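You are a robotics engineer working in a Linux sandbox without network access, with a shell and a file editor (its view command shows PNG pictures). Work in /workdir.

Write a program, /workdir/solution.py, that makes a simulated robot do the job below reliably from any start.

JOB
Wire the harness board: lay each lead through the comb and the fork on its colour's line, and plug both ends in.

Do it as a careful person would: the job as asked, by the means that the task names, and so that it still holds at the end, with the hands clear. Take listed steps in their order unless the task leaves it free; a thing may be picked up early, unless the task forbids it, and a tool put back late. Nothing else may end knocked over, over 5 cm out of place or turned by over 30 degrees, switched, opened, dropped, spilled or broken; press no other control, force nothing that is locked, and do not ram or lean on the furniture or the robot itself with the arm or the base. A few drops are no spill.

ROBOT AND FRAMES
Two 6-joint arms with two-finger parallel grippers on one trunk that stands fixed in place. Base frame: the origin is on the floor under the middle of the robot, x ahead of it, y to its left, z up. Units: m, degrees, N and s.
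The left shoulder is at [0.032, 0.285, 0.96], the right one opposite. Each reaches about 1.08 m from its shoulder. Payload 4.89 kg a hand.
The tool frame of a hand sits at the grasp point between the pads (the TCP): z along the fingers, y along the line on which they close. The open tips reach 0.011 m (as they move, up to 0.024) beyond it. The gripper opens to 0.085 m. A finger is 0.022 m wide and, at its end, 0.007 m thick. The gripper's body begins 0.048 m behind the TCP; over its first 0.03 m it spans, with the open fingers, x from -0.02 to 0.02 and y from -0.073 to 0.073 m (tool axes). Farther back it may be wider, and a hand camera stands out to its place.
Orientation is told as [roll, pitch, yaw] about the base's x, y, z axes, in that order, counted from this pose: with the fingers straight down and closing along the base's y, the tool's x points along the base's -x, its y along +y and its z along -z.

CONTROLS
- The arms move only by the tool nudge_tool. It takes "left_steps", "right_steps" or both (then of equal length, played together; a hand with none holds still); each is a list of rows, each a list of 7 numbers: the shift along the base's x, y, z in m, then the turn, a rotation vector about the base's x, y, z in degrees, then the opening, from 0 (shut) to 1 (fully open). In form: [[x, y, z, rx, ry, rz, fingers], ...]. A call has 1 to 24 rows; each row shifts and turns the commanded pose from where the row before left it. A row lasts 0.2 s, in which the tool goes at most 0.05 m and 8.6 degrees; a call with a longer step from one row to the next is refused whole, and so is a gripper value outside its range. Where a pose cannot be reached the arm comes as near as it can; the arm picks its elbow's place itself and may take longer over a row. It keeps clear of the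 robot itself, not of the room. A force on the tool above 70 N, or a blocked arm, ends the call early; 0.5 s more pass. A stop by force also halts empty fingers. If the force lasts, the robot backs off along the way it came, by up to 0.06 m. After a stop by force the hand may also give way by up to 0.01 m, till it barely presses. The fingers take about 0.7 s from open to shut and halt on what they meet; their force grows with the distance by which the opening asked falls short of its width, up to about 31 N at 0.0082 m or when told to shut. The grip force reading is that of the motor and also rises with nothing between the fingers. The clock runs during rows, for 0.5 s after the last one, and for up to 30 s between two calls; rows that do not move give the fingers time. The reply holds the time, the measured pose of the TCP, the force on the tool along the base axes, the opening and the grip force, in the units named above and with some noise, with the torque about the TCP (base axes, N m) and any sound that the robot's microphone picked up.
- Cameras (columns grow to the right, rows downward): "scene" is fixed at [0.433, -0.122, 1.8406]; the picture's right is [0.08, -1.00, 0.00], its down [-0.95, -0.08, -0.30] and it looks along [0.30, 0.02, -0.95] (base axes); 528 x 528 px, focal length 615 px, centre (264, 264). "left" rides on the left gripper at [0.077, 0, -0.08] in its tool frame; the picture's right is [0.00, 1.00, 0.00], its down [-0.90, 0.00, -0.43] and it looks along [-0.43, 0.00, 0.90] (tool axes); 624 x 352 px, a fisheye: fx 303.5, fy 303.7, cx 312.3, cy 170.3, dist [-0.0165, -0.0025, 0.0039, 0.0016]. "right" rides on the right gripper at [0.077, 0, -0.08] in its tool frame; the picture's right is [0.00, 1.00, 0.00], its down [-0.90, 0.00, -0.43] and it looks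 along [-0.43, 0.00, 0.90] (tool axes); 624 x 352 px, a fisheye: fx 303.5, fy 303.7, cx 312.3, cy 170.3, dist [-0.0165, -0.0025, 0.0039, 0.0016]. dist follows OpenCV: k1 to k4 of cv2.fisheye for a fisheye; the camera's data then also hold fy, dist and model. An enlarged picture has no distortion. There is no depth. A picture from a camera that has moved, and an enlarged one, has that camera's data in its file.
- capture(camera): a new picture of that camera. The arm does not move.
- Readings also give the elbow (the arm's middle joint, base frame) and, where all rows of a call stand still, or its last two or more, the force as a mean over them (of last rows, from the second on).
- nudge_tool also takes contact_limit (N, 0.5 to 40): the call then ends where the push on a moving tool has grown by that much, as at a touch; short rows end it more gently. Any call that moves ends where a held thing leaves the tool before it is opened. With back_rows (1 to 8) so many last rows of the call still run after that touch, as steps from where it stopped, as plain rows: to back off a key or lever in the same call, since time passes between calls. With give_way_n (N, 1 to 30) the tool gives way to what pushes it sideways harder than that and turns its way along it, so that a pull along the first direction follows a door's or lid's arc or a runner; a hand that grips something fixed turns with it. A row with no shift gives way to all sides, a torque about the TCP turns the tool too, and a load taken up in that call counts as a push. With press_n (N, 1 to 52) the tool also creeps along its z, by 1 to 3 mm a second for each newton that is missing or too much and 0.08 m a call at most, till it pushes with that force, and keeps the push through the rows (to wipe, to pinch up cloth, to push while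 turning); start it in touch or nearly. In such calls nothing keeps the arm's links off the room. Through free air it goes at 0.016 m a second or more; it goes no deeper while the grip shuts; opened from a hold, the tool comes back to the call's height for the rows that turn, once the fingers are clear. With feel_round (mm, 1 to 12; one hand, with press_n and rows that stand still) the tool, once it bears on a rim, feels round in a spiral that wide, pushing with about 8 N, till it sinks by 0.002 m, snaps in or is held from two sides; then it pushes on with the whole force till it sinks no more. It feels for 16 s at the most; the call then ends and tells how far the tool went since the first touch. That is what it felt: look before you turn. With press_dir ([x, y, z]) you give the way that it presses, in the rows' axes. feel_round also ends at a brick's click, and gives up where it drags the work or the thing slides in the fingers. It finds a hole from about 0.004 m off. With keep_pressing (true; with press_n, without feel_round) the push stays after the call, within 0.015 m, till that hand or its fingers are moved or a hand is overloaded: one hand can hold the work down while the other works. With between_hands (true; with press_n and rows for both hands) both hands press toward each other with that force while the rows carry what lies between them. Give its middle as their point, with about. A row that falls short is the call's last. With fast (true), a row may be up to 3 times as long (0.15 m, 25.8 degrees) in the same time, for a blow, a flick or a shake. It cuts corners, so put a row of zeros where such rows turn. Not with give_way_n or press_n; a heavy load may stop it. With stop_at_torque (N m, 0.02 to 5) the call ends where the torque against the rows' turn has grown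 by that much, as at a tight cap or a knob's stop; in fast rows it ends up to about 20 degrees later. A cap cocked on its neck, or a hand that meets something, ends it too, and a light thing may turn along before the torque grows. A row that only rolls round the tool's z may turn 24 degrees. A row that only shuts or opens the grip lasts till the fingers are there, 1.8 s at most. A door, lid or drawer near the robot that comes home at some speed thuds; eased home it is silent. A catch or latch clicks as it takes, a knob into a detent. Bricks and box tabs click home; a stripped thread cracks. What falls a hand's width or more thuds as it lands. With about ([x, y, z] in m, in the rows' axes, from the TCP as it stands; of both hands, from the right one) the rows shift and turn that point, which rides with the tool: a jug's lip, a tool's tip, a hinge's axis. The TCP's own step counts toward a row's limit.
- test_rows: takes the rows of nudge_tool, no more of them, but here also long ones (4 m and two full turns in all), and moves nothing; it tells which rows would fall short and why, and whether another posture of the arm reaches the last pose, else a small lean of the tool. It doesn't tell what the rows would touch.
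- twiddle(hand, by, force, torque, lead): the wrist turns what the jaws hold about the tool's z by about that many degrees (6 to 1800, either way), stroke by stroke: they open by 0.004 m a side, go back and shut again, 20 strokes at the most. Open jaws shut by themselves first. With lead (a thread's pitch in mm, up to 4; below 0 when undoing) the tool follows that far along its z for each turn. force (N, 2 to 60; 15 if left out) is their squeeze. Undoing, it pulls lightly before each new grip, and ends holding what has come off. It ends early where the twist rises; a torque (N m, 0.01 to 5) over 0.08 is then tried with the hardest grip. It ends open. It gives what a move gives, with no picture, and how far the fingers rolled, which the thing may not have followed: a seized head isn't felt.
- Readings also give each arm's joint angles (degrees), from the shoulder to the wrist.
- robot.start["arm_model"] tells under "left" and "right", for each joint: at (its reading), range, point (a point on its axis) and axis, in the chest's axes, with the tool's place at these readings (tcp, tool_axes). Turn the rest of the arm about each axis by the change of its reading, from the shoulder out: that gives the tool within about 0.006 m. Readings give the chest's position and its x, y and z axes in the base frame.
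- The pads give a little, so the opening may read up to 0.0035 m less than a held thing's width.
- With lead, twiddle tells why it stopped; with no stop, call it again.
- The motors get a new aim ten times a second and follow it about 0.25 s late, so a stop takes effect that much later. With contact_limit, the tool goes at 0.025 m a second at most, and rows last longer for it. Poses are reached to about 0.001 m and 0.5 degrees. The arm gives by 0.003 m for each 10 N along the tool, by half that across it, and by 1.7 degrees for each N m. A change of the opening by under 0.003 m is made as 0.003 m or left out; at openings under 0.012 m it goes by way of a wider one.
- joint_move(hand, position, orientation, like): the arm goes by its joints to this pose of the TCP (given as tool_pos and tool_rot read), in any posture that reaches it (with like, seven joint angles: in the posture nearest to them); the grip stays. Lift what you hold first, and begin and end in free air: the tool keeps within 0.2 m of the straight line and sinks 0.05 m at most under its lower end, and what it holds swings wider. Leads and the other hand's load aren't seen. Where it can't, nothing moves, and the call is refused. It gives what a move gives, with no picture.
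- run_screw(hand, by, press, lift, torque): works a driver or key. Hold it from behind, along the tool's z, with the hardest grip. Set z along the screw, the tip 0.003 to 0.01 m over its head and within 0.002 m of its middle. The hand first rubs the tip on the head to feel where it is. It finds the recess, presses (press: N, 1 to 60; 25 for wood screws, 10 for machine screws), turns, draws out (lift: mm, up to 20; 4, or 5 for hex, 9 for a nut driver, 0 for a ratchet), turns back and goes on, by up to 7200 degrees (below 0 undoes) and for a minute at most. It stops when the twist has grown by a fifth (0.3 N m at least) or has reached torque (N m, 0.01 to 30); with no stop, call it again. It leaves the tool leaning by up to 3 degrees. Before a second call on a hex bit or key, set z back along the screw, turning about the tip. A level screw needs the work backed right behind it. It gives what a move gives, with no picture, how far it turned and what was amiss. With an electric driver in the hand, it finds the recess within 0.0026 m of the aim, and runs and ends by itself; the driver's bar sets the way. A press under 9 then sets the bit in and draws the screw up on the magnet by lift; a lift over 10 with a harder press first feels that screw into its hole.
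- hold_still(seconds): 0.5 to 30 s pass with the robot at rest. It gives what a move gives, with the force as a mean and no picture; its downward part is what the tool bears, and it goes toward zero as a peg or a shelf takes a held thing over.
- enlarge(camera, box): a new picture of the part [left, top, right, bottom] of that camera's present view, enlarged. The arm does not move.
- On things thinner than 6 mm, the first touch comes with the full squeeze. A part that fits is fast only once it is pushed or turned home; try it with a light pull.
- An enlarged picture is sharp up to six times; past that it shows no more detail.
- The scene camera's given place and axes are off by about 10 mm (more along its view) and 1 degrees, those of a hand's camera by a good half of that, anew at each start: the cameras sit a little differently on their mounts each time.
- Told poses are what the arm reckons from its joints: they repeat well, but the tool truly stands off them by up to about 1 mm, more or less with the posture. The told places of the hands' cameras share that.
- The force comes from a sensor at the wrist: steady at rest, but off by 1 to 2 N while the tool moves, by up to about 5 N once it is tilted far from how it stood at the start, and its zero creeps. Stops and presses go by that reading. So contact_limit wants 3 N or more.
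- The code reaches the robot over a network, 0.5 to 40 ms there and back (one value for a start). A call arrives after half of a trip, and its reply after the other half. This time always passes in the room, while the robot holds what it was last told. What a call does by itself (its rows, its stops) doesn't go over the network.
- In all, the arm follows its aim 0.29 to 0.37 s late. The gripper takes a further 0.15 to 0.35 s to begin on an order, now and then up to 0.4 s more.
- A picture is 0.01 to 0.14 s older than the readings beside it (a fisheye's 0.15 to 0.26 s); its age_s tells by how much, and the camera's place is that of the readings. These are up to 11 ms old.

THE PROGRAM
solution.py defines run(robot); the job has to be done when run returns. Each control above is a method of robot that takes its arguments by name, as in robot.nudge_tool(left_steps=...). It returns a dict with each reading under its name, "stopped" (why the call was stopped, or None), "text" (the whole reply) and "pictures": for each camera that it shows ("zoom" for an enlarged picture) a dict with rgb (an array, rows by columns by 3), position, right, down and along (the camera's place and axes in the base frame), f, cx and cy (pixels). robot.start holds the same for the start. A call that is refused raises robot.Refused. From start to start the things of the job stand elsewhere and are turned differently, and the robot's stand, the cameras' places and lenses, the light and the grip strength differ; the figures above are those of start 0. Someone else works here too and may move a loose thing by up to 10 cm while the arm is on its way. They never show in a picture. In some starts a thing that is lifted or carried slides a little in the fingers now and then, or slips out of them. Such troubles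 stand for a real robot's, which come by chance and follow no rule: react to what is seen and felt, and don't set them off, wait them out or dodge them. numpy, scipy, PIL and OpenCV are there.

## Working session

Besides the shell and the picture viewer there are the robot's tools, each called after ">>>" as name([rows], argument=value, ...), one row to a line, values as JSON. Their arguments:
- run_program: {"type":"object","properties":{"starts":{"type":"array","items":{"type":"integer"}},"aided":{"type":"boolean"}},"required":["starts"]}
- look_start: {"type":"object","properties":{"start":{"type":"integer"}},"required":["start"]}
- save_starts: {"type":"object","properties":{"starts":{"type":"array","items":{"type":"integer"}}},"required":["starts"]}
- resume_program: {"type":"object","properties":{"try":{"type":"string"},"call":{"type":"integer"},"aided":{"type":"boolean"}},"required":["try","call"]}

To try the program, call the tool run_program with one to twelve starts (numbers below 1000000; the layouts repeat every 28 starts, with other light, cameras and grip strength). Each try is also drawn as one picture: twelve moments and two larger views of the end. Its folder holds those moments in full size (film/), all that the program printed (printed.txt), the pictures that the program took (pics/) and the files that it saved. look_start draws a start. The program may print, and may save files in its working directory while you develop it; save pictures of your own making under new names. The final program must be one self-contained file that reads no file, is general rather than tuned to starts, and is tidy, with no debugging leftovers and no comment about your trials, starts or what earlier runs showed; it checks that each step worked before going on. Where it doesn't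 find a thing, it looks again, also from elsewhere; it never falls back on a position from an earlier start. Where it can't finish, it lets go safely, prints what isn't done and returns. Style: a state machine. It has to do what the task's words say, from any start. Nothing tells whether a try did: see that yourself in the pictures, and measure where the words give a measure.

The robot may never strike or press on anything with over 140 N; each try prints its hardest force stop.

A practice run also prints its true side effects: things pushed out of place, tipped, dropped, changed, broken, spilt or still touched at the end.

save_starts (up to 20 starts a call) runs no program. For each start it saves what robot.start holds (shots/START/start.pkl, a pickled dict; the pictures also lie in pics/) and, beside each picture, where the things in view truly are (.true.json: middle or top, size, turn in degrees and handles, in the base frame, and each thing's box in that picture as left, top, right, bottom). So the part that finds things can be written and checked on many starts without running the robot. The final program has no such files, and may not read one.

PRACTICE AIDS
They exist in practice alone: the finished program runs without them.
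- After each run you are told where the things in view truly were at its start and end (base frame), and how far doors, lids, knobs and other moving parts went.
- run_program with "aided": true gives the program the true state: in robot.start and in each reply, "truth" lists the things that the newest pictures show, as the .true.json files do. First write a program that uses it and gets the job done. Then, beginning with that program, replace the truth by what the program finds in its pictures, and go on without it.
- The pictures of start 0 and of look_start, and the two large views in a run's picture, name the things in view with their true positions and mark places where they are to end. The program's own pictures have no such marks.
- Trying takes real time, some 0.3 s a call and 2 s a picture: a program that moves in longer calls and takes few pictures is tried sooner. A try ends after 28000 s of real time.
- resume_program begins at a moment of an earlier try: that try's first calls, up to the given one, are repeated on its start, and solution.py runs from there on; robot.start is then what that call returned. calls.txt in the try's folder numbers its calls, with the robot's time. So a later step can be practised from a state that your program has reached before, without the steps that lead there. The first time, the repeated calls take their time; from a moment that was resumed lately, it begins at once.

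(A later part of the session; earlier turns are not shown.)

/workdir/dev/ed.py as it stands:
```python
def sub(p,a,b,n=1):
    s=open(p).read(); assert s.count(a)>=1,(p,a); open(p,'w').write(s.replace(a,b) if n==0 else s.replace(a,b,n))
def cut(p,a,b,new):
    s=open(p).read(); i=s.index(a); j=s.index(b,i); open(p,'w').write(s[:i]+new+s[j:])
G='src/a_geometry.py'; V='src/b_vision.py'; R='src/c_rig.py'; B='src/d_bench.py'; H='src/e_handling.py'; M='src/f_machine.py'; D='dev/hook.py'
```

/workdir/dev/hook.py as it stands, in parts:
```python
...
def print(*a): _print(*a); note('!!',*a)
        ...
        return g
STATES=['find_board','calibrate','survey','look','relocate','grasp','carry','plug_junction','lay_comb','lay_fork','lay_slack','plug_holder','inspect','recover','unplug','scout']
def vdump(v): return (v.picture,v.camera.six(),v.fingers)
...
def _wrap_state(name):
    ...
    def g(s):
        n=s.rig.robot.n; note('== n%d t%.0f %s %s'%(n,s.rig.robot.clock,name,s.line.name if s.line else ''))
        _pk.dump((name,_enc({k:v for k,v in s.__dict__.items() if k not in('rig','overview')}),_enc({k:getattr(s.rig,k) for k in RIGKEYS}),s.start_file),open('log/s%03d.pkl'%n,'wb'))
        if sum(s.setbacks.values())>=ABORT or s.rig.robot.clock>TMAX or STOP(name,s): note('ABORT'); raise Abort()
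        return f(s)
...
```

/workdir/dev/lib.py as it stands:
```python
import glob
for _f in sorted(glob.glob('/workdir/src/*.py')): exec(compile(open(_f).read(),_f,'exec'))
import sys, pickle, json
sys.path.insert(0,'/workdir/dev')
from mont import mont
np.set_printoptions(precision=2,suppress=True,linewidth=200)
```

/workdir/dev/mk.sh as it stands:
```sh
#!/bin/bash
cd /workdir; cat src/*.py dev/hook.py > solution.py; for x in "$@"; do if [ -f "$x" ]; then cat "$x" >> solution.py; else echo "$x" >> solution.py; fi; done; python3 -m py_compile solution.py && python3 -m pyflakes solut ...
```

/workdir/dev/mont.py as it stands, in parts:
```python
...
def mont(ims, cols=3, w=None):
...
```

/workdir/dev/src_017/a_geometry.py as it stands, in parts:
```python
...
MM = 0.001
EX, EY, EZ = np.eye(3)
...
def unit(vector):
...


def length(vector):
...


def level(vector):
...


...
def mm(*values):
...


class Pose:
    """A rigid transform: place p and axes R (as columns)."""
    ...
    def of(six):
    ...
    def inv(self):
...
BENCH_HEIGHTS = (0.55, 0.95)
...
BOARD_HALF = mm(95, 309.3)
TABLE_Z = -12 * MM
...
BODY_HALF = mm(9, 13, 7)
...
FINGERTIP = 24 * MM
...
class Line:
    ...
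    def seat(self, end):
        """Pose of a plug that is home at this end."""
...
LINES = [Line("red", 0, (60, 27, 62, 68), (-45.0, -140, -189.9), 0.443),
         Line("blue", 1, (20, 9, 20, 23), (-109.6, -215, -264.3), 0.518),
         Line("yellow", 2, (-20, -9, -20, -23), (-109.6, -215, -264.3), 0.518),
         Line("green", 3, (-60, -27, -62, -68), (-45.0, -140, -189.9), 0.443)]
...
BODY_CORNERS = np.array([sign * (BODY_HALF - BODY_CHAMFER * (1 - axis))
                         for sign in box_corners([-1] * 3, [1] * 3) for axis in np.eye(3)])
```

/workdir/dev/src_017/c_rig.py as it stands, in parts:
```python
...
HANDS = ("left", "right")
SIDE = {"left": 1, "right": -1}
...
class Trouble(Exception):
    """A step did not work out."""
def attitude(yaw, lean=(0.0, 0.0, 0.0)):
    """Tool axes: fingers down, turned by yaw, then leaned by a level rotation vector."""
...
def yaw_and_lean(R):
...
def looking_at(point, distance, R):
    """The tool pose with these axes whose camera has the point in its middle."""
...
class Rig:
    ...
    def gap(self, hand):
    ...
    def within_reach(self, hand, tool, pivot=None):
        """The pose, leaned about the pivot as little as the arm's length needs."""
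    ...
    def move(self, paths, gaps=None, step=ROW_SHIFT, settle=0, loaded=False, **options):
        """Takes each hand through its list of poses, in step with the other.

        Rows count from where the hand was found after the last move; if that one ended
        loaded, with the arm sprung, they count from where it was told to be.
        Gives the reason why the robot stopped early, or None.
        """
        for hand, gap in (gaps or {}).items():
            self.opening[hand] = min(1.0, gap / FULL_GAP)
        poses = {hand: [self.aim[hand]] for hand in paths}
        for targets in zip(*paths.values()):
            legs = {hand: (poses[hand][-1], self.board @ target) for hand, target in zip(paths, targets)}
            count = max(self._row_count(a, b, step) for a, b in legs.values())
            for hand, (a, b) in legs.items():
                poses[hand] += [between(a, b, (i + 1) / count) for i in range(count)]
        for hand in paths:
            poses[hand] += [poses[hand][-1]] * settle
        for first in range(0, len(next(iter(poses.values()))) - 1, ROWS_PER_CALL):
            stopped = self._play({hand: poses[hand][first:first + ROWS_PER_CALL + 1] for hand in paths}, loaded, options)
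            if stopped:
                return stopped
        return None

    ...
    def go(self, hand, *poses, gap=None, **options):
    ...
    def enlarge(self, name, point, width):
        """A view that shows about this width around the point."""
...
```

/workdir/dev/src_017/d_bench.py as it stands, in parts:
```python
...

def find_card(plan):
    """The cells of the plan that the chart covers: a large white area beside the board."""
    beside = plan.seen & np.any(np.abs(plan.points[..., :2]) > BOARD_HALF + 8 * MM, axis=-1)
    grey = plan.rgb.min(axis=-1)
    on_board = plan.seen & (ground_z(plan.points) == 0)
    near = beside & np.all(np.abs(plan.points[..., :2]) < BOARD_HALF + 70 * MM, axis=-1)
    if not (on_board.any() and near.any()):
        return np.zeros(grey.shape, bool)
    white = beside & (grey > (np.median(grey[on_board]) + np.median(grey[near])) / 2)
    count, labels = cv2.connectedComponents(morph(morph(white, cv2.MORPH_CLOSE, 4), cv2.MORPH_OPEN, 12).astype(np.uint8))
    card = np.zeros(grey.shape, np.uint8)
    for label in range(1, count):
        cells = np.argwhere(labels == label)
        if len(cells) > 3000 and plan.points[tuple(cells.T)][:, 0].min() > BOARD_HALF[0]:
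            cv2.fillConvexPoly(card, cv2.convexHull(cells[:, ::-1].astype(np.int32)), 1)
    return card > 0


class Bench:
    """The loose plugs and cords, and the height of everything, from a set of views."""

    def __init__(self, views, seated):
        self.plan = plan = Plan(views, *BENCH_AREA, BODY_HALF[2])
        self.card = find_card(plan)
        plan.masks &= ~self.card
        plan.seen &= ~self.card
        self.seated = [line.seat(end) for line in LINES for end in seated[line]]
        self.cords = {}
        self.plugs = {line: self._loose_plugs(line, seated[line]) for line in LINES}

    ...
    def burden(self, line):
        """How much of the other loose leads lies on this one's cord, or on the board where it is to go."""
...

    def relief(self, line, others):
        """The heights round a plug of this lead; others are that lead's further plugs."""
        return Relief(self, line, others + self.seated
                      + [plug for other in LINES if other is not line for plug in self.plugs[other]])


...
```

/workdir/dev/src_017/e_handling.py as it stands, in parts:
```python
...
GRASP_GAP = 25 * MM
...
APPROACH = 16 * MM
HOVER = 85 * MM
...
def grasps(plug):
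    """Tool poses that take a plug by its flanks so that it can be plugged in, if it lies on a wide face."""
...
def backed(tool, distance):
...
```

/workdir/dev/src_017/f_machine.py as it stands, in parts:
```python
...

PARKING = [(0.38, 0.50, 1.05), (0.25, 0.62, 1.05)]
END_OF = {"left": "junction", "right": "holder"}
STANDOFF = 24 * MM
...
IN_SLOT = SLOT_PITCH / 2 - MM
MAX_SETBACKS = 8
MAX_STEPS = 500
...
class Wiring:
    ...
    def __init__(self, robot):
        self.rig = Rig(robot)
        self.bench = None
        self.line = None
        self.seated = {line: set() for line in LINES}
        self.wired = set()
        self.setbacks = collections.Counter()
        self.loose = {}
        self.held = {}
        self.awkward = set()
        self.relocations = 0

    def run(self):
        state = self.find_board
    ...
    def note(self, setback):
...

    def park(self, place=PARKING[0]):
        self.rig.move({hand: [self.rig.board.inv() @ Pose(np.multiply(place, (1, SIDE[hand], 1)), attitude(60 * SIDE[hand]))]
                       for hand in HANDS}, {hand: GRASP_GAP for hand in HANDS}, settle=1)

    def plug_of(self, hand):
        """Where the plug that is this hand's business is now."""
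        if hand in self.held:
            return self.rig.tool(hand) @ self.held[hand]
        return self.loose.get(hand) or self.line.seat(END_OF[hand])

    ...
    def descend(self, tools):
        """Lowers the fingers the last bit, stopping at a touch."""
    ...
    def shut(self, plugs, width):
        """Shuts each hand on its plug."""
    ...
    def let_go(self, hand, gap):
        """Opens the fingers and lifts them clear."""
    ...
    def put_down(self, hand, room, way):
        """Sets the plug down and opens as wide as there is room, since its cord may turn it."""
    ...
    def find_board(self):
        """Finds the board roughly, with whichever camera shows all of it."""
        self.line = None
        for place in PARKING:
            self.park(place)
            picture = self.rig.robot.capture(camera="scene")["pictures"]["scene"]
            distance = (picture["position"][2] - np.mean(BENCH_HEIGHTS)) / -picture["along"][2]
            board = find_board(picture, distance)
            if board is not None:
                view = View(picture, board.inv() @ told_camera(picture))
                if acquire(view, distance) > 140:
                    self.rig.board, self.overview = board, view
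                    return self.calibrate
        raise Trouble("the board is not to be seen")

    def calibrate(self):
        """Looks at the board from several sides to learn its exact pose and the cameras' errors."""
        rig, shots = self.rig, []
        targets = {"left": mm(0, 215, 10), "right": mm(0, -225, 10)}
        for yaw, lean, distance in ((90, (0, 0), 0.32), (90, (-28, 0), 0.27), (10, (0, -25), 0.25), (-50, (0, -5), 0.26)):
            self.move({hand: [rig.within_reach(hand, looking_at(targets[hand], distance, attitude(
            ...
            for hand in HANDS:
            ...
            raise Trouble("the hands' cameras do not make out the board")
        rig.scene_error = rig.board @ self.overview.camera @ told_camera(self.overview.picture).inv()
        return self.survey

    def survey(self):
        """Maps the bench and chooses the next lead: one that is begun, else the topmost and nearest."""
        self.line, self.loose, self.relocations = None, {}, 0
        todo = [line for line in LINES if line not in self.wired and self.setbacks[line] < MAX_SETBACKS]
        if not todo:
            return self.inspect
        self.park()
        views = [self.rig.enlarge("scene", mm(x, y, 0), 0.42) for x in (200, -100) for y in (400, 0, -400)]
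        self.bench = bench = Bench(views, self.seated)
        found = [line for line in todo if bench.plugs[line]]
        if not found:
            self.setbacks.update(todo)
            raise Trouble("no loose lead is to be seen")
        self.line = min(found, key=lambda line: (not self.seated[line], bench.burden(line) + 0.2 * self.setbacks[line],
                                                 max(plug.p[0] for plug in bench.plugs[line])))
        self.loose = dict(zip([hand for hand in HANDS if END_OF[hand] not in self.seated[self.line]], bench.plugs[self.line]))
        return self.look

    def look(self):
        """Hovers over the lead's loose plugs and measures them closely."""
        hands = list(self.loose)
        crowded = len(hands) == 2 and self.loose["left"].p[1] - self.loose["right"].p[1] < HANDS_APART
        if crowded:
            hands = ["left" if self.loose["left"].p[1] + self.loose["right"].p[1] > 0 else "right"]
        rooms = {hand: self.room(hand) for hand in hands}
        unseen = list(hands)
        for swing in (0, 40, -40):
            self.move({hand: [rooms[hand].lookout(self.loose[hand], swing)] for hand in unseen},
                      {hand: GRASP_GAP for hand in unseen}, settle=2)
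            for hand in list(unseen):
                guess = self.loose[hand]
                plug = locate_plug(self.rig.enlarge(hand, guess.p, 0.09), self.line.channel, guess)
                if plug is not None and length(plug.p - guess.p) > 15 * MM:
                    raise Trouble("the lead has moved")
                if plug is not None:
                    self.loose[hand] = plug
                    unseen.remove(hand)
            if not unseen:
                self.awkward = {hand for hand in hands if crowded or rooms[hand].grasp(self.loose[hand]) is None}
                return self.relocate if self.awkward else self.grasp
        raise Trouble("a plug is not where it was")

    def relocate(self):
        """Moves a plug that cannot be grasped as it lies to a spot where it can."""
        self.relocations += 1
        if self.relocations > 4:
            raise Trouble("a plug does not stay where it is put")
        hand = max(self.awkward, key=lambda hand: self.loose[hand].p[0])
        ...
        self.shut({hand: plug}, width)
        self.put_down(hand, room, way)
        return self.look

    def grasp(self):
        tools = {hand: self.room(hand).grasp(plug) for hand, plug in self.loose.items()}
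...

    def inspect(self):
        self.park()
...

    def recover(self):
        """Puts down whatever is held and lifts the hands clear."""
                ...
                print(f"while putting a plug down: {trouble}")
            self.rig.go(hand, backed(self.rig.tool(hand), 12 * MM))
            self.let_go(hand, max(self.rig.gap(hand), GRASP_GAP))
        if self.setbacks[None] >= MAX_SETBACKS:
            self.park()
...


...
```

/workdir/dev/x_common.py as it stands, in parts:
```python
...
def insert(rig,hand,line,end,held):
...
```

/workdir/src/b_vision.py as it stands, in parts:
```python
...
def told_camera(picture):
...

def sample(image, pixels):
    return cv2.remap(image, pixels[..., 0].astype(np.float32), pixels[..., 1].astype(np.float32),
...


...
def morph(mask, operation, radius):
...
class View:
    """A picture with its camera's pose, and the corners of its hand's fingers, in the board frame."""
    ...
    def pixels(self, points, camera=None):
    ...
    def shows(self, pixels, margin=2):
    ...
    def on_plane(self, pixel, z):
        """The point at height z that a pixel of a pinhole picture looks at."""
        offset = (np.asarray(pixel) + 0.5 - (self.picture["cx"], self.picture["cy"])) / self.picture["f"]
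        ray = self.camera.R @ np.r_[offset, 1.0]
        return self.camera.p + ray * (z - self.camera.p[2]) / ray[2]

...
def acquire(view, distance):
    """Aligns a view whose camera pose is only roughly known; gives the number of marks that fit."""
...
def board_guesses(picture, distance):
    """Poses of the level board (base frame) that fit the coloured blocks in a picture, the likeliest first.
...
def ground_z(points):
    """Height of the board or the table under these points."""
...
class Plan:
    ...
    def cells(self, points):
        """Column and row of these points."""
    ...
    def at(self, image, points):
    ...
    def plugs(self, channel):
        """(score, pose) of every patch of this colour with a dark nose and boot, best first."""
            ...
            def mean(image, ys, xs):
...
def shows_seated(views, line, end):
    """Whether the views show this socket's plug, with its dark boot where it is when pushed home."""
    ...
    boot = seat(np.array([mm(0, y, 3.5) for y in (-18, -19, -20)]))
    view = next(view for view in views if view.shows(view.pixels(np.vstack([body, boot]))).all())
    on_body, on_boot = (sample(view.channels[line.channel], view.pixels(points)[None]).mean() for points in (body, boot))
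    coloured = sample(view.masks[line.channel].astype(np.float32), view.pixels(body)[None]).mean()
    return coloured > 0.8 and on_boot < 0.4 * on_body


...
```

```bash
cd /workdir && python3 - <<'EOF'
exec(open('dev/ed.py').read())
# fisheye rays
sub(V,'''def sample(image, pixels):''','''def sight_line(picture, pixel):
    """The direction, in the camera's own axes, that a pixel looks along."""
    offset = (np.asarray(pixel) + 0.5 - (picture["cx"], picture["cy"])) / picture["f"]
    if picture.get("model") == "fisheye":
        return np.r_[unit(offset) * math.sin(length(offset)), math.cos(length(offset))]
    return np.r_[offset, 1.0]


def sample(image, pixels):''')
cut(V,'        """The point at height z that a pixel of a pinhole','        return self.camera.p + ray','''        """The point at height z that a pixel looks at."""
        ray = self.camera.R @ sight_line(self.picture, pixel)
''')
sub(V,'''    view = next(view for view in views if view.shows(view.pixels(np.vstack([body, boot]))).all())
''','''    view = max(views, key=lambda view: unit(view.camera.inv()(seat.p))[2])
''')
cut(B,'def find_card(plan):','class Bench','''def find_card(plan):
    """The cells of the plan that the chart covers (a large white area behind the board) and the ends of its foot."""
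    beside = plan.seen & np.any(np.abs(plan.points[..., :2]) > BOARD_HALF + 8 * MM, axis=-1)
    grey = plan.rgb.min(axis=-1)
    on_board = plan.seen & (ground_z(plan.points) == 0)
    near = beside & np.all(np.abs(plan.points[..., :2]) < BOARD_HALF + 70 * MM, axis=-1)
    white = beside & (plan.points[..., 0] > 0) & (grey > (np.median(grey[on_board]) + np.median(grey[near])) / 2)
    labels, _ = ndimage.label(morph(morph(white, cv2.MORPH_CLOSE, 4), cv2.MORPH_OPEN, 4))
    areas = np.bincount(labels.ravel(), minlength=2)[1:]
    card = np.zeros(grey.shape, np.uint8)
    if areas.max() < 4000:
        return card > 0, None
    hull = cv2.convexHull(np.argwhere(labels == areas.argmax() + 1)[:, ::-1].astype(np.int32))
    cv2.fillConvexPoly(card, hull, 1)
    corners = [plan.points[row, column] for column, row in cv2.approxPolyDP(hull, 6, True)[:, 0]]
    middle = np.mean(corners, axis=0)
    sides = [sorted(side, key=lambda end: end[1]) for side in zip(corners, corners[1:] + corners[:1])]
    return card > 0, max((side for side in sides if np.cross(side[1] - side[0], middle - side[0])[2] < 0),
                         key=lambda side: side[1][1] - side[0][1] - abs(side[1][0] - side[0][0]))


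''')
sub(B,'self.card = find_card(plan)','self.card, self.card_foot = find_card(plan)')
sub(B,'''    def relief(self, line, others):''','''    def pinned(self, line):
        """(place on the card's foot, way under the card, depth) where this lead's cord lies deepest under it, or None."""
        if self.card_foot is None or line not in self.cords:
            return None
        right, left = self.card_foot
        along = unit(left - right)
        inward = np.cross(along, EZ)
        places, depths = (self.cords[line] - right) @ along, (self.cords[line] - right) @ inward
        depths[(places < 0) | (places > length(left - right))] = 0.0
        if depths.max() < 5 * MM:
            return None
        return right + along * np.clip(places[depths.argmax()], 30 * MM, length(left - right) - 30 * MM), inward, depths.max()

    def relief(self, line, others):''')
EOF
cat > dev/t6.py <<'EOF'
import sys; sys.path.insert(0,'/workdir/dev')
from lib import *
def load(p):
    j=json.load(open(p+'.json')); j['rgb']=cv2.imread(p+'.png')[...,::-1].copy(); return j
ims=[]
for s in range(28):
    pic=pickle.load(open(f'/workdir/shots/{s}/start.pkl','rb'))['pictures']['scene'] if s!=3 else load('/workdir/runs/017_start3/pics/002_scene')
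    distance=(pic["position"][2]-np.mean(BENCH_HEIGHTS))/-pic["along"][2]
    b=board_guesses(pic,distance)[0]; v=View(pic,b.inv()@told_camera(pic)); acquire(v,distance)
    be=Bench([v],{l:set() for l in LINES})
    im=be.plan.rgb.copy()
    f=be.card_foot
    cv2.polylines(im,[np.round(be.plan.cells(np.array(f))).astype(np.int32)],False,(255,0,255),3)
    print(s,(np.array(f)[:,:2]*1e3).round().tolist(),round(length(f[0]-f[1])*1e3),{l.name:(be.pinned(l)[0]*1e3,round(be.pinned(l)[2]*1e3)) for l in LINES if be.pinned(l)},[l.name for l in LINES if not be.plugs[l]],[(l.name,e) for l in LINES for e in l.mouth if shows_seated([v],l,e)])
for d,ns in (('017_start3',(79,104)),('017_start5',(21,71,117,167,193)),('017_start22',(21,)),('017_start13',(21,89))):
  for n in ns:
    vs=[]
    for k in range(n-5,n+1):
        name,(pic,cam,f),tools=pickle.load(open(f'/workdir/runs/{d}/log/v{k:03d}.pkl','rb')); vs.append(View(pic,Pose.of(cam),f))
    seated={l:{e for e in l.mouth if shows_seated(vs,l,e)} for l in LINES}
    be=Bench(vs,seated); f=be.card_foot
    print(d,n,(np.array(f)[:,:2]*1e3).round().tolist(),round(length(f[0]-f[1])*1e3),{l.name:(be.pinned(l)[0]*1e3,round(be.pinned(l)[2]*1e3)) for l in LINES if be.pinned(l)},{l.name:len(e) for l,e in seated.items()})
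EOF
python3 dev/t6.py
```

```text
0 [[247.0, -240.0], [281.0, 172.0]] 413 {} [] []
1 [[234.0, -130.0], [308.0, 280.0]] 417 {} [] []
2 [[237.0, -259.0], [314.0, 150.0]] 416 {} [] []
3 [[231.0, -197.0], [222.0, 213.0]] 410 {} ['red'] []
4 [[237.0, -300.0], [231.0, 118.0]] 418 {} [] []
5 [[217.0, -186.0], [313.0, 218.0]] 415 {'blue': (array([ 223.94, -156.81,   -5.  ]), 33)} [] []
6 [[277.0, -318.0], [238.0, 96.0]] 416 {} [] []
7 [[261.0, -311.0], [233.0, 106.0]] 418 {} [] []
8 [[284.0, -169.0], [246.0, 247.0]] 418 {} [] []
9 [[274.0, -257.0], [298.0, 150.0]] 408 {} [] []
10 [[248.0, -143.0], [290.0, 257.0]] 402 {} [] []
11 [[286.0, -154.0], [248.0, 259.0]] 415 {} [] []
12 [[227.0, -90.0], [311.0, 317.0]] 416 {} [] []
13 [[246.0, -157.0], [272.0, 258.0]] 416 {} [] []
14 [[266.0, -241.0], [238.0, 175.0]] 417 {} [] []
15 [[314.0, -185.0], [255.0, 227.0]] 416 {} [] []
16 [[253.0, -117.0], [273.0, 298.0]] 415 {} [] []
17 [[266.0, -298.0], [271.0, 118.0]] 416 {} [] []
18 [[305.0, -204.0], [269.0, 195.0]] 401 {} [] []
19 [[307.0, -223.0], [265.0, 189.0]] 414 {} [] []
20 [[234.0, -127.0], [233.0, 291.0]] 418 {} [] []
21 [[280.0, -318.0], [276.0, 94.0]] 412 {} [] []
22 [[270.0, -152.0], [282.0, 261.0]] 413 {} [] []
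23 [[307.0, -297.0], [226.0, 111.0]] 416 {} [] []
24 [[295.0, -230.0], [267.0, 181.0]] 412 {} [] []
25 [[310.0, -347.0], [242.0, 62.0]] 415 {} [] []
26 [[294.0, -166.0], [293.0, 249.0]] 415 {} [] []
27 [[227.0, -150.0], [257.0, 255.0]] 406 {} [] []
017_start3 79 [[232.0, -197.0], [223.0, 217.0]] 414 {'red': (array([223.65, 187.01,  -5.  ]), 13)} {'red': 0, 'blue': 0, 'yellow': 0, 'green': 1}
017_start3 104 [[214.0, -155.0], [124.0, 224.0]] 390 {'red': (array([130.93, 194.81,  -5.  ]), 19)} {'red': 0, 'blue': 0, 'yellow': 0, 'green': 1}
017_start5 21 [[217.0, -186.0], [312.0, 218.0]] 415 {'blue': (array([ 223.87, -156.8 ,   -5.  ]), 32)} {'red': 0, 'blue': 0, 'yellow': 0, 'green': 0}
017_start5 71 [[217.0, -186.0], [312.0, 218.0]] 415 {'blue': (array([ 223.87, -156.8 ,   -5.  ]), 32)} {'red': 0, 'blue': 0, 'yellow': 0, 'green': 0}
017_start5 117 [[217.0, -186.0], [312.0, 218.0]] 415 {'blue': (array([ 223.87, -156.8 ,   -5.  ]), 32)} {'red': 0, 'blue': 0, 'yellow': 1, 'green': 0}
017_start5 167 [[217.0, -186.0], [312.0, 218.0]] 415 {'blue': (array([ 223.87, -156.8 ,   -5.  ]), 32)} {'red': 1, 'blue': 0, 'yellow': 1, 'green': 0}
017_start5 193 [[211.0, -187.0], [311.0, 216.0]] 415 {'blue': (array([ 218.23, -157.88,   -5.  ]), 25)} {'red': 1, 'blue': 0, 'yellow': 1, 'green': 0}
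017_start22 21 [[270.0, -153.0], [282.0, 260.0]] 413 {} {'red': 0, 'blue': 0, 'yellow': 0, 'green': 0}
017_start13 21 [[246.0, -158.0], [273.0, 258.0]] 417 {} {'red': 0, 'blue': 0, 'yellow': 0, 'green': 0}
017_start13 89 [[246.0, -158.0], [273.0, 258.0]] 417 {} {'red': 0, 'blue': 0, 'yellow': 0, 'green': 1}
```

```bash
cd /workdir && cat > dev/t7.py <<'EOF'
import sys; sys.path.insert(0,'/workdir/dev')
from lib import *
ims=[]
for d,n in (('017_start3',79),('017_start5',167),('017_start13',89)):
    vs=[]
    for k in range(n-5,n+1):
        name,(pic,cam,f),tools=pickle.load(open(f'/workdir/runs/{d}/log/v{k:03d}.pkl','rb')); vs.append(View(pic,Pose.of(cam),f))
    for line in (LINES[::3] if d[-1]!='5' else LINES):
      for end in line.mouth:
        seat=line.seat(end)
        view = max(vs, key=lambda view: unit(view.camera.inv()(seat.p))[2])
        body = seat(np.array(list(itertools.product(mm(-4, 0, 4), mm(-9, -6, -3), BODY_HALF[2:]))))
        boot = seat(np.array([mm(0, y, 3.5) for y in (-18, -19, -20)]))
        c=view.pixels(seat.p).astype(int); im=cv2.resize(cv2.getRectSubPix(view.rgb,(80,80),(int(c[0]),int(c[1]))),None,fx=4,fy=4)
        for p in view.pixels(np.vstack([body,boot,seat(BODY_CORNERS)])): cv2.circle(im,tuple(((p-c+39.5+.5)*4).astype(int)),2,(255,0,255),-1)
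        ims.append(im[...,::-1].copy())
cv2.imwrite('/workdir/view/a.png',mont(ims,4,None))
EOF
python3 dev/t7.py
```

```text
(no output)
```

View /workdir/view/a.png

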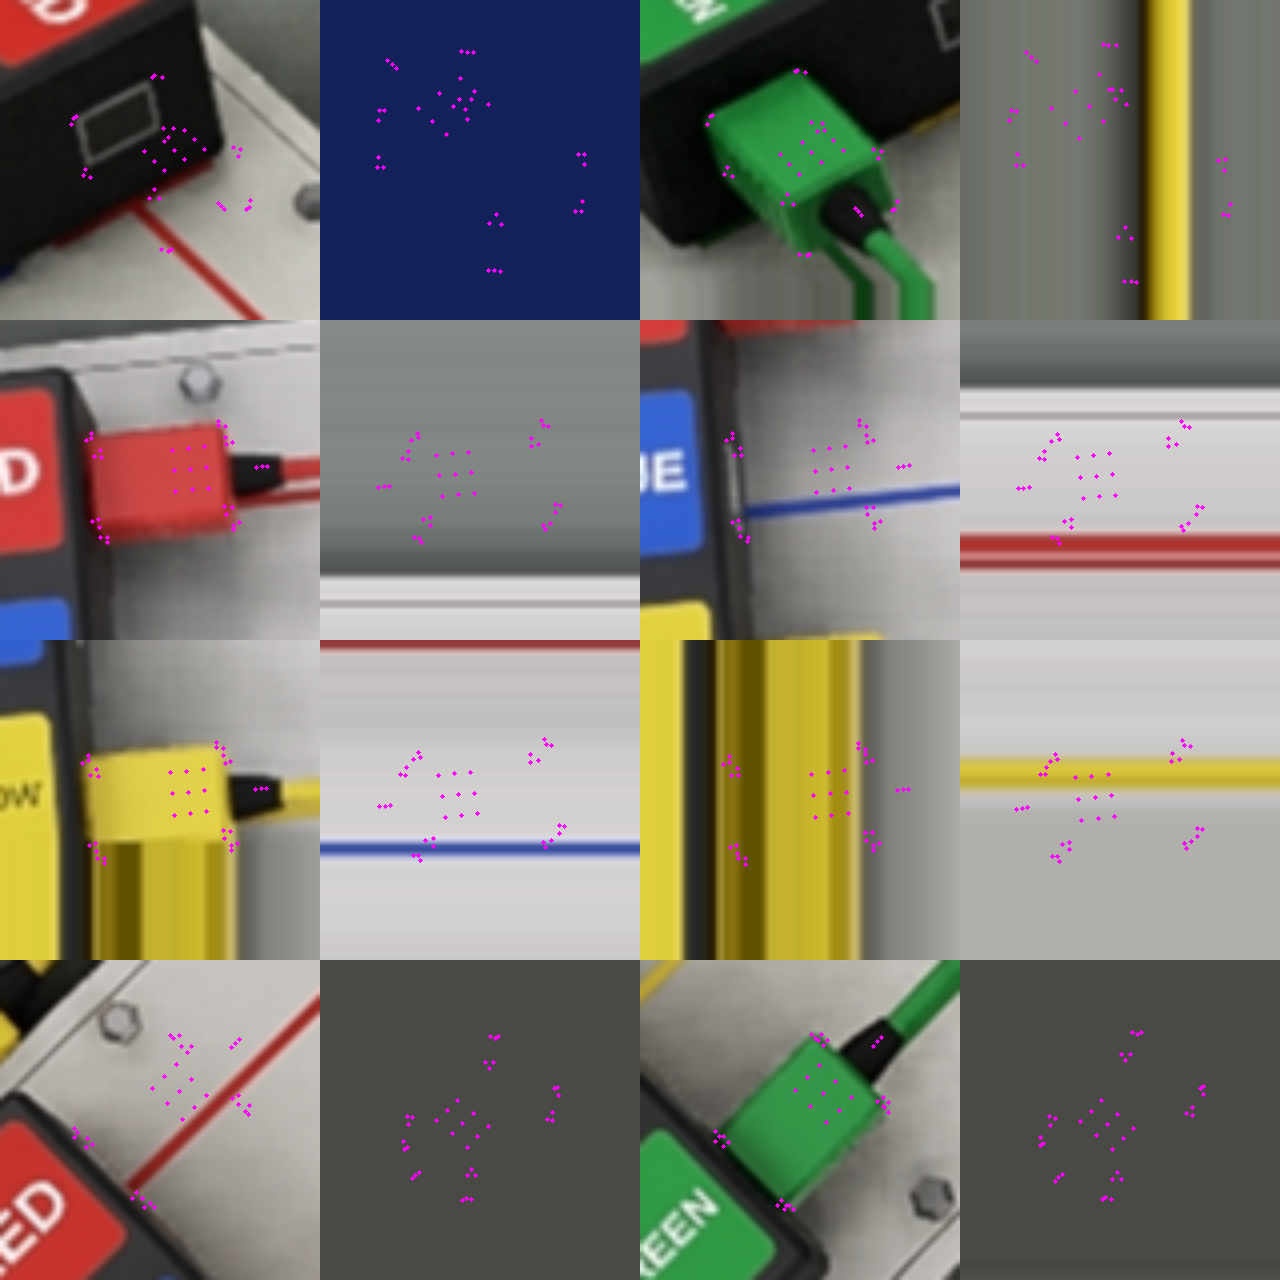

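```bash
cd /workdir && python3 - <<'EOF'
exec(open('dev/ed.py').read())
sub(V,'''    view = max(views, key=lambda view: unit(view.camera.inv()(seat.p))[2])
''','''    view = min(views, key=lambda view: np.abs(view.pixels(seat.p) / view.rgb.shape[1::-1] - 0.5).max())
''')
EOF
python3 dev/t6.py | tail -10
```

```text
017_start3 79 [[232.0, -197.0], [223.0, 217.0]] 414 {'red': (array([223.65, 187.01,  -5.  ]), 13)} {'red': 0, 'blue': 0, 'yellow': 0, 'green': 2}
017_start3 104 [[214.0, -155.0], [124.0, 224.0]] 390 {'red': (array([130.93, 194.81,  -5.  ]), 19)} {'red': 0, 'blue': 0, 'yellow': 0, 'green': 2}
017_start5 21 [[217.0, -186.0], [312.0, 218.0]] 415 {'blue': (array([ 223.87, -156.8 ,   -5.  ]), 32)} {'red': 0, 'blue': 0, 'yellow': 0, 'green': 0}
017_start5 71 [[217.0, -186.0], [312.0, 218.0]] 415 {'blue': (array([ 223.87, -156.8 ,   -5.  ]), 32)} {'red': 0, 'blue': 0, 'yellow': 0, 'green': 2}
017_start5 117 [[217.0, -186.0], [312.0, 218.0]] 415 {'blue': (array([ 223.87, -156.8 ,   -5.  ]), 32)} {'red': 0, 'blue': 0, 'yellow': 2, 'green': 2}
017_start5 167 [[217.0, -186.0], [312.0, 218.0]] 415 {'blue': (array([ 223.87, -156.8 ,   -5.  ]), 32)} {'red': 2, 'blue': 0, 'yellow': 2, 'green': 2}
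017_start5 193 [[211.0, -187.0], [311.0, 216.0]] 415 {'blue': (array([ 218.23, -157.88,   -5.  ]), 25)} {'red': 2, 'blue': 0, 'yellow': 2, 'green': 2}
017_start22 21 [[270.0, -153.0], [282.0, 260.0]] 413 {} {'red': 0, 'blue': 0, 'yellow': 0, 'green': 0}
017_start13 21 [[246.0, -158.0], [273.0, 258.0]] 417 {} {'red': 0, 'blue': 0, 'yellow': 0, 'green': 0}
017_start13 89 [[246.0, -158.0], [273.0, 258.0]] 417 {} {'red': 0, 'blue': 0, 'yellow': 0, 'green': 2}
```

```bash
cd /workdir && python3 - <<'EOF'
exec(open('dev/ed.py').read())
sub(V,'return coloured > 0.8 and','return coloured > 0.5 and')
sub(M,'''PARKING = [(0.38, 0.50, 1.05), (0.25, 0.62, 1.05)]
''','''PARKED = Pose((0.38, 0.50, 1.05), attitude(60))
SEARCHES = [(PARKED, "scene"), (Pose((0.25, 0.62, 1.05), attitude(60)), "scene"),
            (Pose((0.55, 0.20, 1.20), attitude(0)), "left"), (Pose((0.55, 0.20, 1.20), attitude(0)), "right")]
TILES = [mm(x, y, 0) for x in (200, -100) for y in (400, 0, -400)]
TILE_WIDTH = 0.42
CARD_LEEWAY = 42 * MM
''')
sub(M,'MAX_SETBACKS = 8','MAX_SETBACKS = 10')
sub(M,'''        self.bench = None
''','''        self.overview = None
        self.bench = None
        self.card_home = None
''')
sub(M,'''        self.relocations = 0

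    def run''','''        self.relocations = collections.Counter()
        self.disturbed = False

    def run''')
sub(M,'''        if stopped:
            raise Trouble(stopped)
''','''        if "pop" in (self.rig.reading.get("heard") or ""):
            raise Trouble("a plug has been pulled out")
        if stopped:
            raise Trouble(stopped)
''')
cut(M,'    def park(self','    def plug_of','''    def park(self, left=PARKED):
        """Takes the left hand to a pose in the base frame and the right one to its mirror image."""
        right = Pose(left.p * (1, -1, 1), attitude(-yaw_and_lean(left.R)[0]))
        self.rig.move({hand: [self.rig.board.inv() @ pose] for hand, pose in zip(HANDS, (left, right))},
                      {hand: GRASP_GAP for hand in HANDS}, settle=1)

    def scout(self):
        """Views of the whole bench from the hands' cameras."""
        views = []
        for tile in TILES:
            hand = "left" if tile[1] >= 0 else "right"
            self.move({hand: [self.rig.within_reach(hand, looking_at(tile, TILE_WIDTH, attitude(0)), tile)]}, settle=2)
            views.append(self.rig.enlarge(hand, tile, TILE_WIDTH))
        self.park()
        return views

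''')
cut(M,'        for place in PARKING:','        raise Trouble("the board is not to be seen")','''        for place, camera in SEARCHES:
            self.park(place)
            picture = self.rig.robot.capture(camera=camera)["pictures"][camera]
            distance = (picture["position"][2] - np.mean(BENCH_HEIGHTS)) / -picture["along"][2]
            for board in board_guesses(picture, distance):
                view = View(picture, board.inv() @ told_camera(picture))
                if acquire(view, distance) > 130:
                    self.rig.board, self.overview = board, view if camera == "scene" else None
                    return self.calibrate
''')
sub(M,'''        rig.scene_error = rig.board @''','''        if self.overview:
            rig.scene_error = rig.board @''')
cut(M,'    def survey(self):','    def look(self):','''    def survey(self):
        """Maps the bench and chooses the next lead: one that is begun, else the topmost and nearest."""
        self.line, self.loose, self.disturbed = None, {}, False
        self.park()
        views = [self.rig.enlarge("scene", tile, TILE_WIDTH) for tile in TILES] if self.overview else self.scout()
        for line, ends in self.seated.items():
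            ends -= {end for end in ends if not shows_seated(views, line, end)}
        self.wired = {line for line in self.wired if len(self.seated[line]) == 2}
        todo = [line for line in LINES if line not in self.wired and self.setbacks[line] < MAX_SETBACKS]
        if not todo:
            return self.inspect
        bench = Bench(views, self.seated)
        if self.card_home is None and bench.card_foot:
            self.card_home = np.mean(bench.card_foot, axis=0)
        if not all(bench.plugs[line] or "holder" in self.seated[line] for line in todo):
            bench = Bench(self.scout() + views, self.seated)
        self.bench = bench
        found = [line for line in todo if bench.plugs[line] or "holder" in self.seated[line]]
        if not found:
            self.setbacks.update(todo)
            raise Trouble("no loose lead is to be seen")
        self.line = line = min(found, key=lambda line: (
            not self.seated[line], bench.burden(line) + 0.2 * self.setbacks[line], [plug.p[0] for plug in bench.plugs[line]]))
        self.loose = dict(zip([hand for hand in HANDS if END_OF[hand] not in self.seated[line]], bench.plugs[line]))
        if "holder" in self.seated[line]:
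            return self.unplug
        return self.shift_card if bench.pinned(line) else self.look

    def shift_card(self):
        """Pushes a corner of the chart off the cord that it stands on, keeping the chart near its place."""
        place, inward, depth = self.bench.pinned(self.line)
        shifted = (np.mean(self.bench.card_foot, axis=0) - self.card_home) @ inward
        travel = min(depth + 20 * MM, (CARD_LEEWAY - shifted) / 0.65)
        if travel < 8 * MM:
            return self.look
        hand = "left" if place[1] > 0 else "right"
        tip = level(place) + (10 * MM + travel) * inward + (TABLE_Z + 30 * MM) * EZ
        R = attitude(90 * SIDE[hand], 30 * np.cross(inward, EZ))
        pushed = self.rig.within_reach(hand, backed(Pose(tip, R), FINGERTIP), tip)
        before = pushed.shifted(-(travel + 15 * MM) * inward)
        self.move({hand: [before.shifted(HOVER * EZ), before]}, {hand: 0.0})
        self.move({hand: [pushed]}, step=4 * MM, contact_limit=8)
        self.move({hand: [before.shifted(HOVER * EZ)]})
        return self.survey

''')
sub(M,'[plug.p[0] for plug in bench.plugs[line]]))','max((plug.p[0] for plug in bench.plugs[line]), default=0.0)))')
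sub(M,'''                if plug is not None and length(plug.p - guess.p) > 15 * MM:
                    raise Trouble("the lead has moved")
                if plug is not None:
                    self.loose[hand] = plug
                    unseen.remove(hand)
''','''                if plug is not None and length(plug.p - guess.p) < 15 * MM:
                    self.loose[hand] = plug
                    unseen.remove(hand)
                elif self.disturbed:
                    return self.survey
                elif plug is not None:
                    raise Trouble("the lead has been moved")
''')
sub(M,'''        self.relocations += 1
        if self.relocations > 4:
''','''        self.relocations[self.line] += 1
        if self.relocations[self.line] % 6 == 0:
''')
sub(M,'''        self.put_down(hand, room, way)
        return self.look
''','''        self.put_down(hand, room, way)
        self.disturbed = True
        return self.look
''')
cut(M,'    def inspect(self):','    def recover(self):','''    def unplug(self):
        """Pulls the far plug out of its holder, so that the lead can be wired anew."""
        seat = self.line.seat("holder")
        tool = grasps(seat)[0]
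        self.move({"right": [backed(tool, HOVER), backed(tool, APPROACH)]}, settle=1)
        self.descend({"right": tool})
        self.shut({"right": seat}, 2 * BODY_HALF[0])
        self.rig.go("right", tool.shifted(STANDOFF * EY), step=2 * MM, contact_limit=40)
        if self.rig.tool("right").p[1] - tool.p[1] < STANDOFF / 2:
            self.let_go("right", 27 * MM)
            raise Trouble("the plug does not come out of the holder")
        self.seated[self.line].remove("holder")
        return self.lay_comb if self.seated[self.line] else self.recover

    def inspect(self):
        """Checks that every cord still lies in its slots; one that seems not to is looked at once more."""
        strays = self.wired and self.strays(self.wired)
        for self.line in [line for line in LINES if line in strays and self.strays([line])]:
            self.note("the cord has come out of a slot")
            self.wired.remove(self.line)
            strays = None
        self.park()
        return self.survey if strays is None else None

''')
sub(M,'''            self.rig.go(hand, backed(self.rig.tool(hand), 12 * MM))
            self.let_go(hand, max(self.rig.gap(hand), GRASP_GAP))
''','''            if hand in self.held or self.rig.tool(hand).p[2] < HOVER:
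                self.rig.go(hand, backed(self.rig.tool(hand), 12 * MM))
                self.let_go(hand, max(self.rig.gap(hand), GRASP_GAP))
''')
cut(M,'        strays = self.wired and self.strays(self.wired)','    def recover(self):','''        doubtful = self.strays(self.wired) if self.wired else set()
        strays = [line for line in LINES if line in doubtful and self.strays([line])]
        for line in strays:
            self.line = line
            self.note("the cord has come out of a slot")
            self.wired.remove(line)
        self.park()
        return self.survey if strays else None

''')
sub(D,"'unplug','scout']","'unplug','shift_card','tug']")
sub(D,"if k not in('rig','overview')","if k!='rig'")
EOF
dev/mk.sh "ABORT=6" "TMAX=1000" && echo ok
```

```text
ok
```

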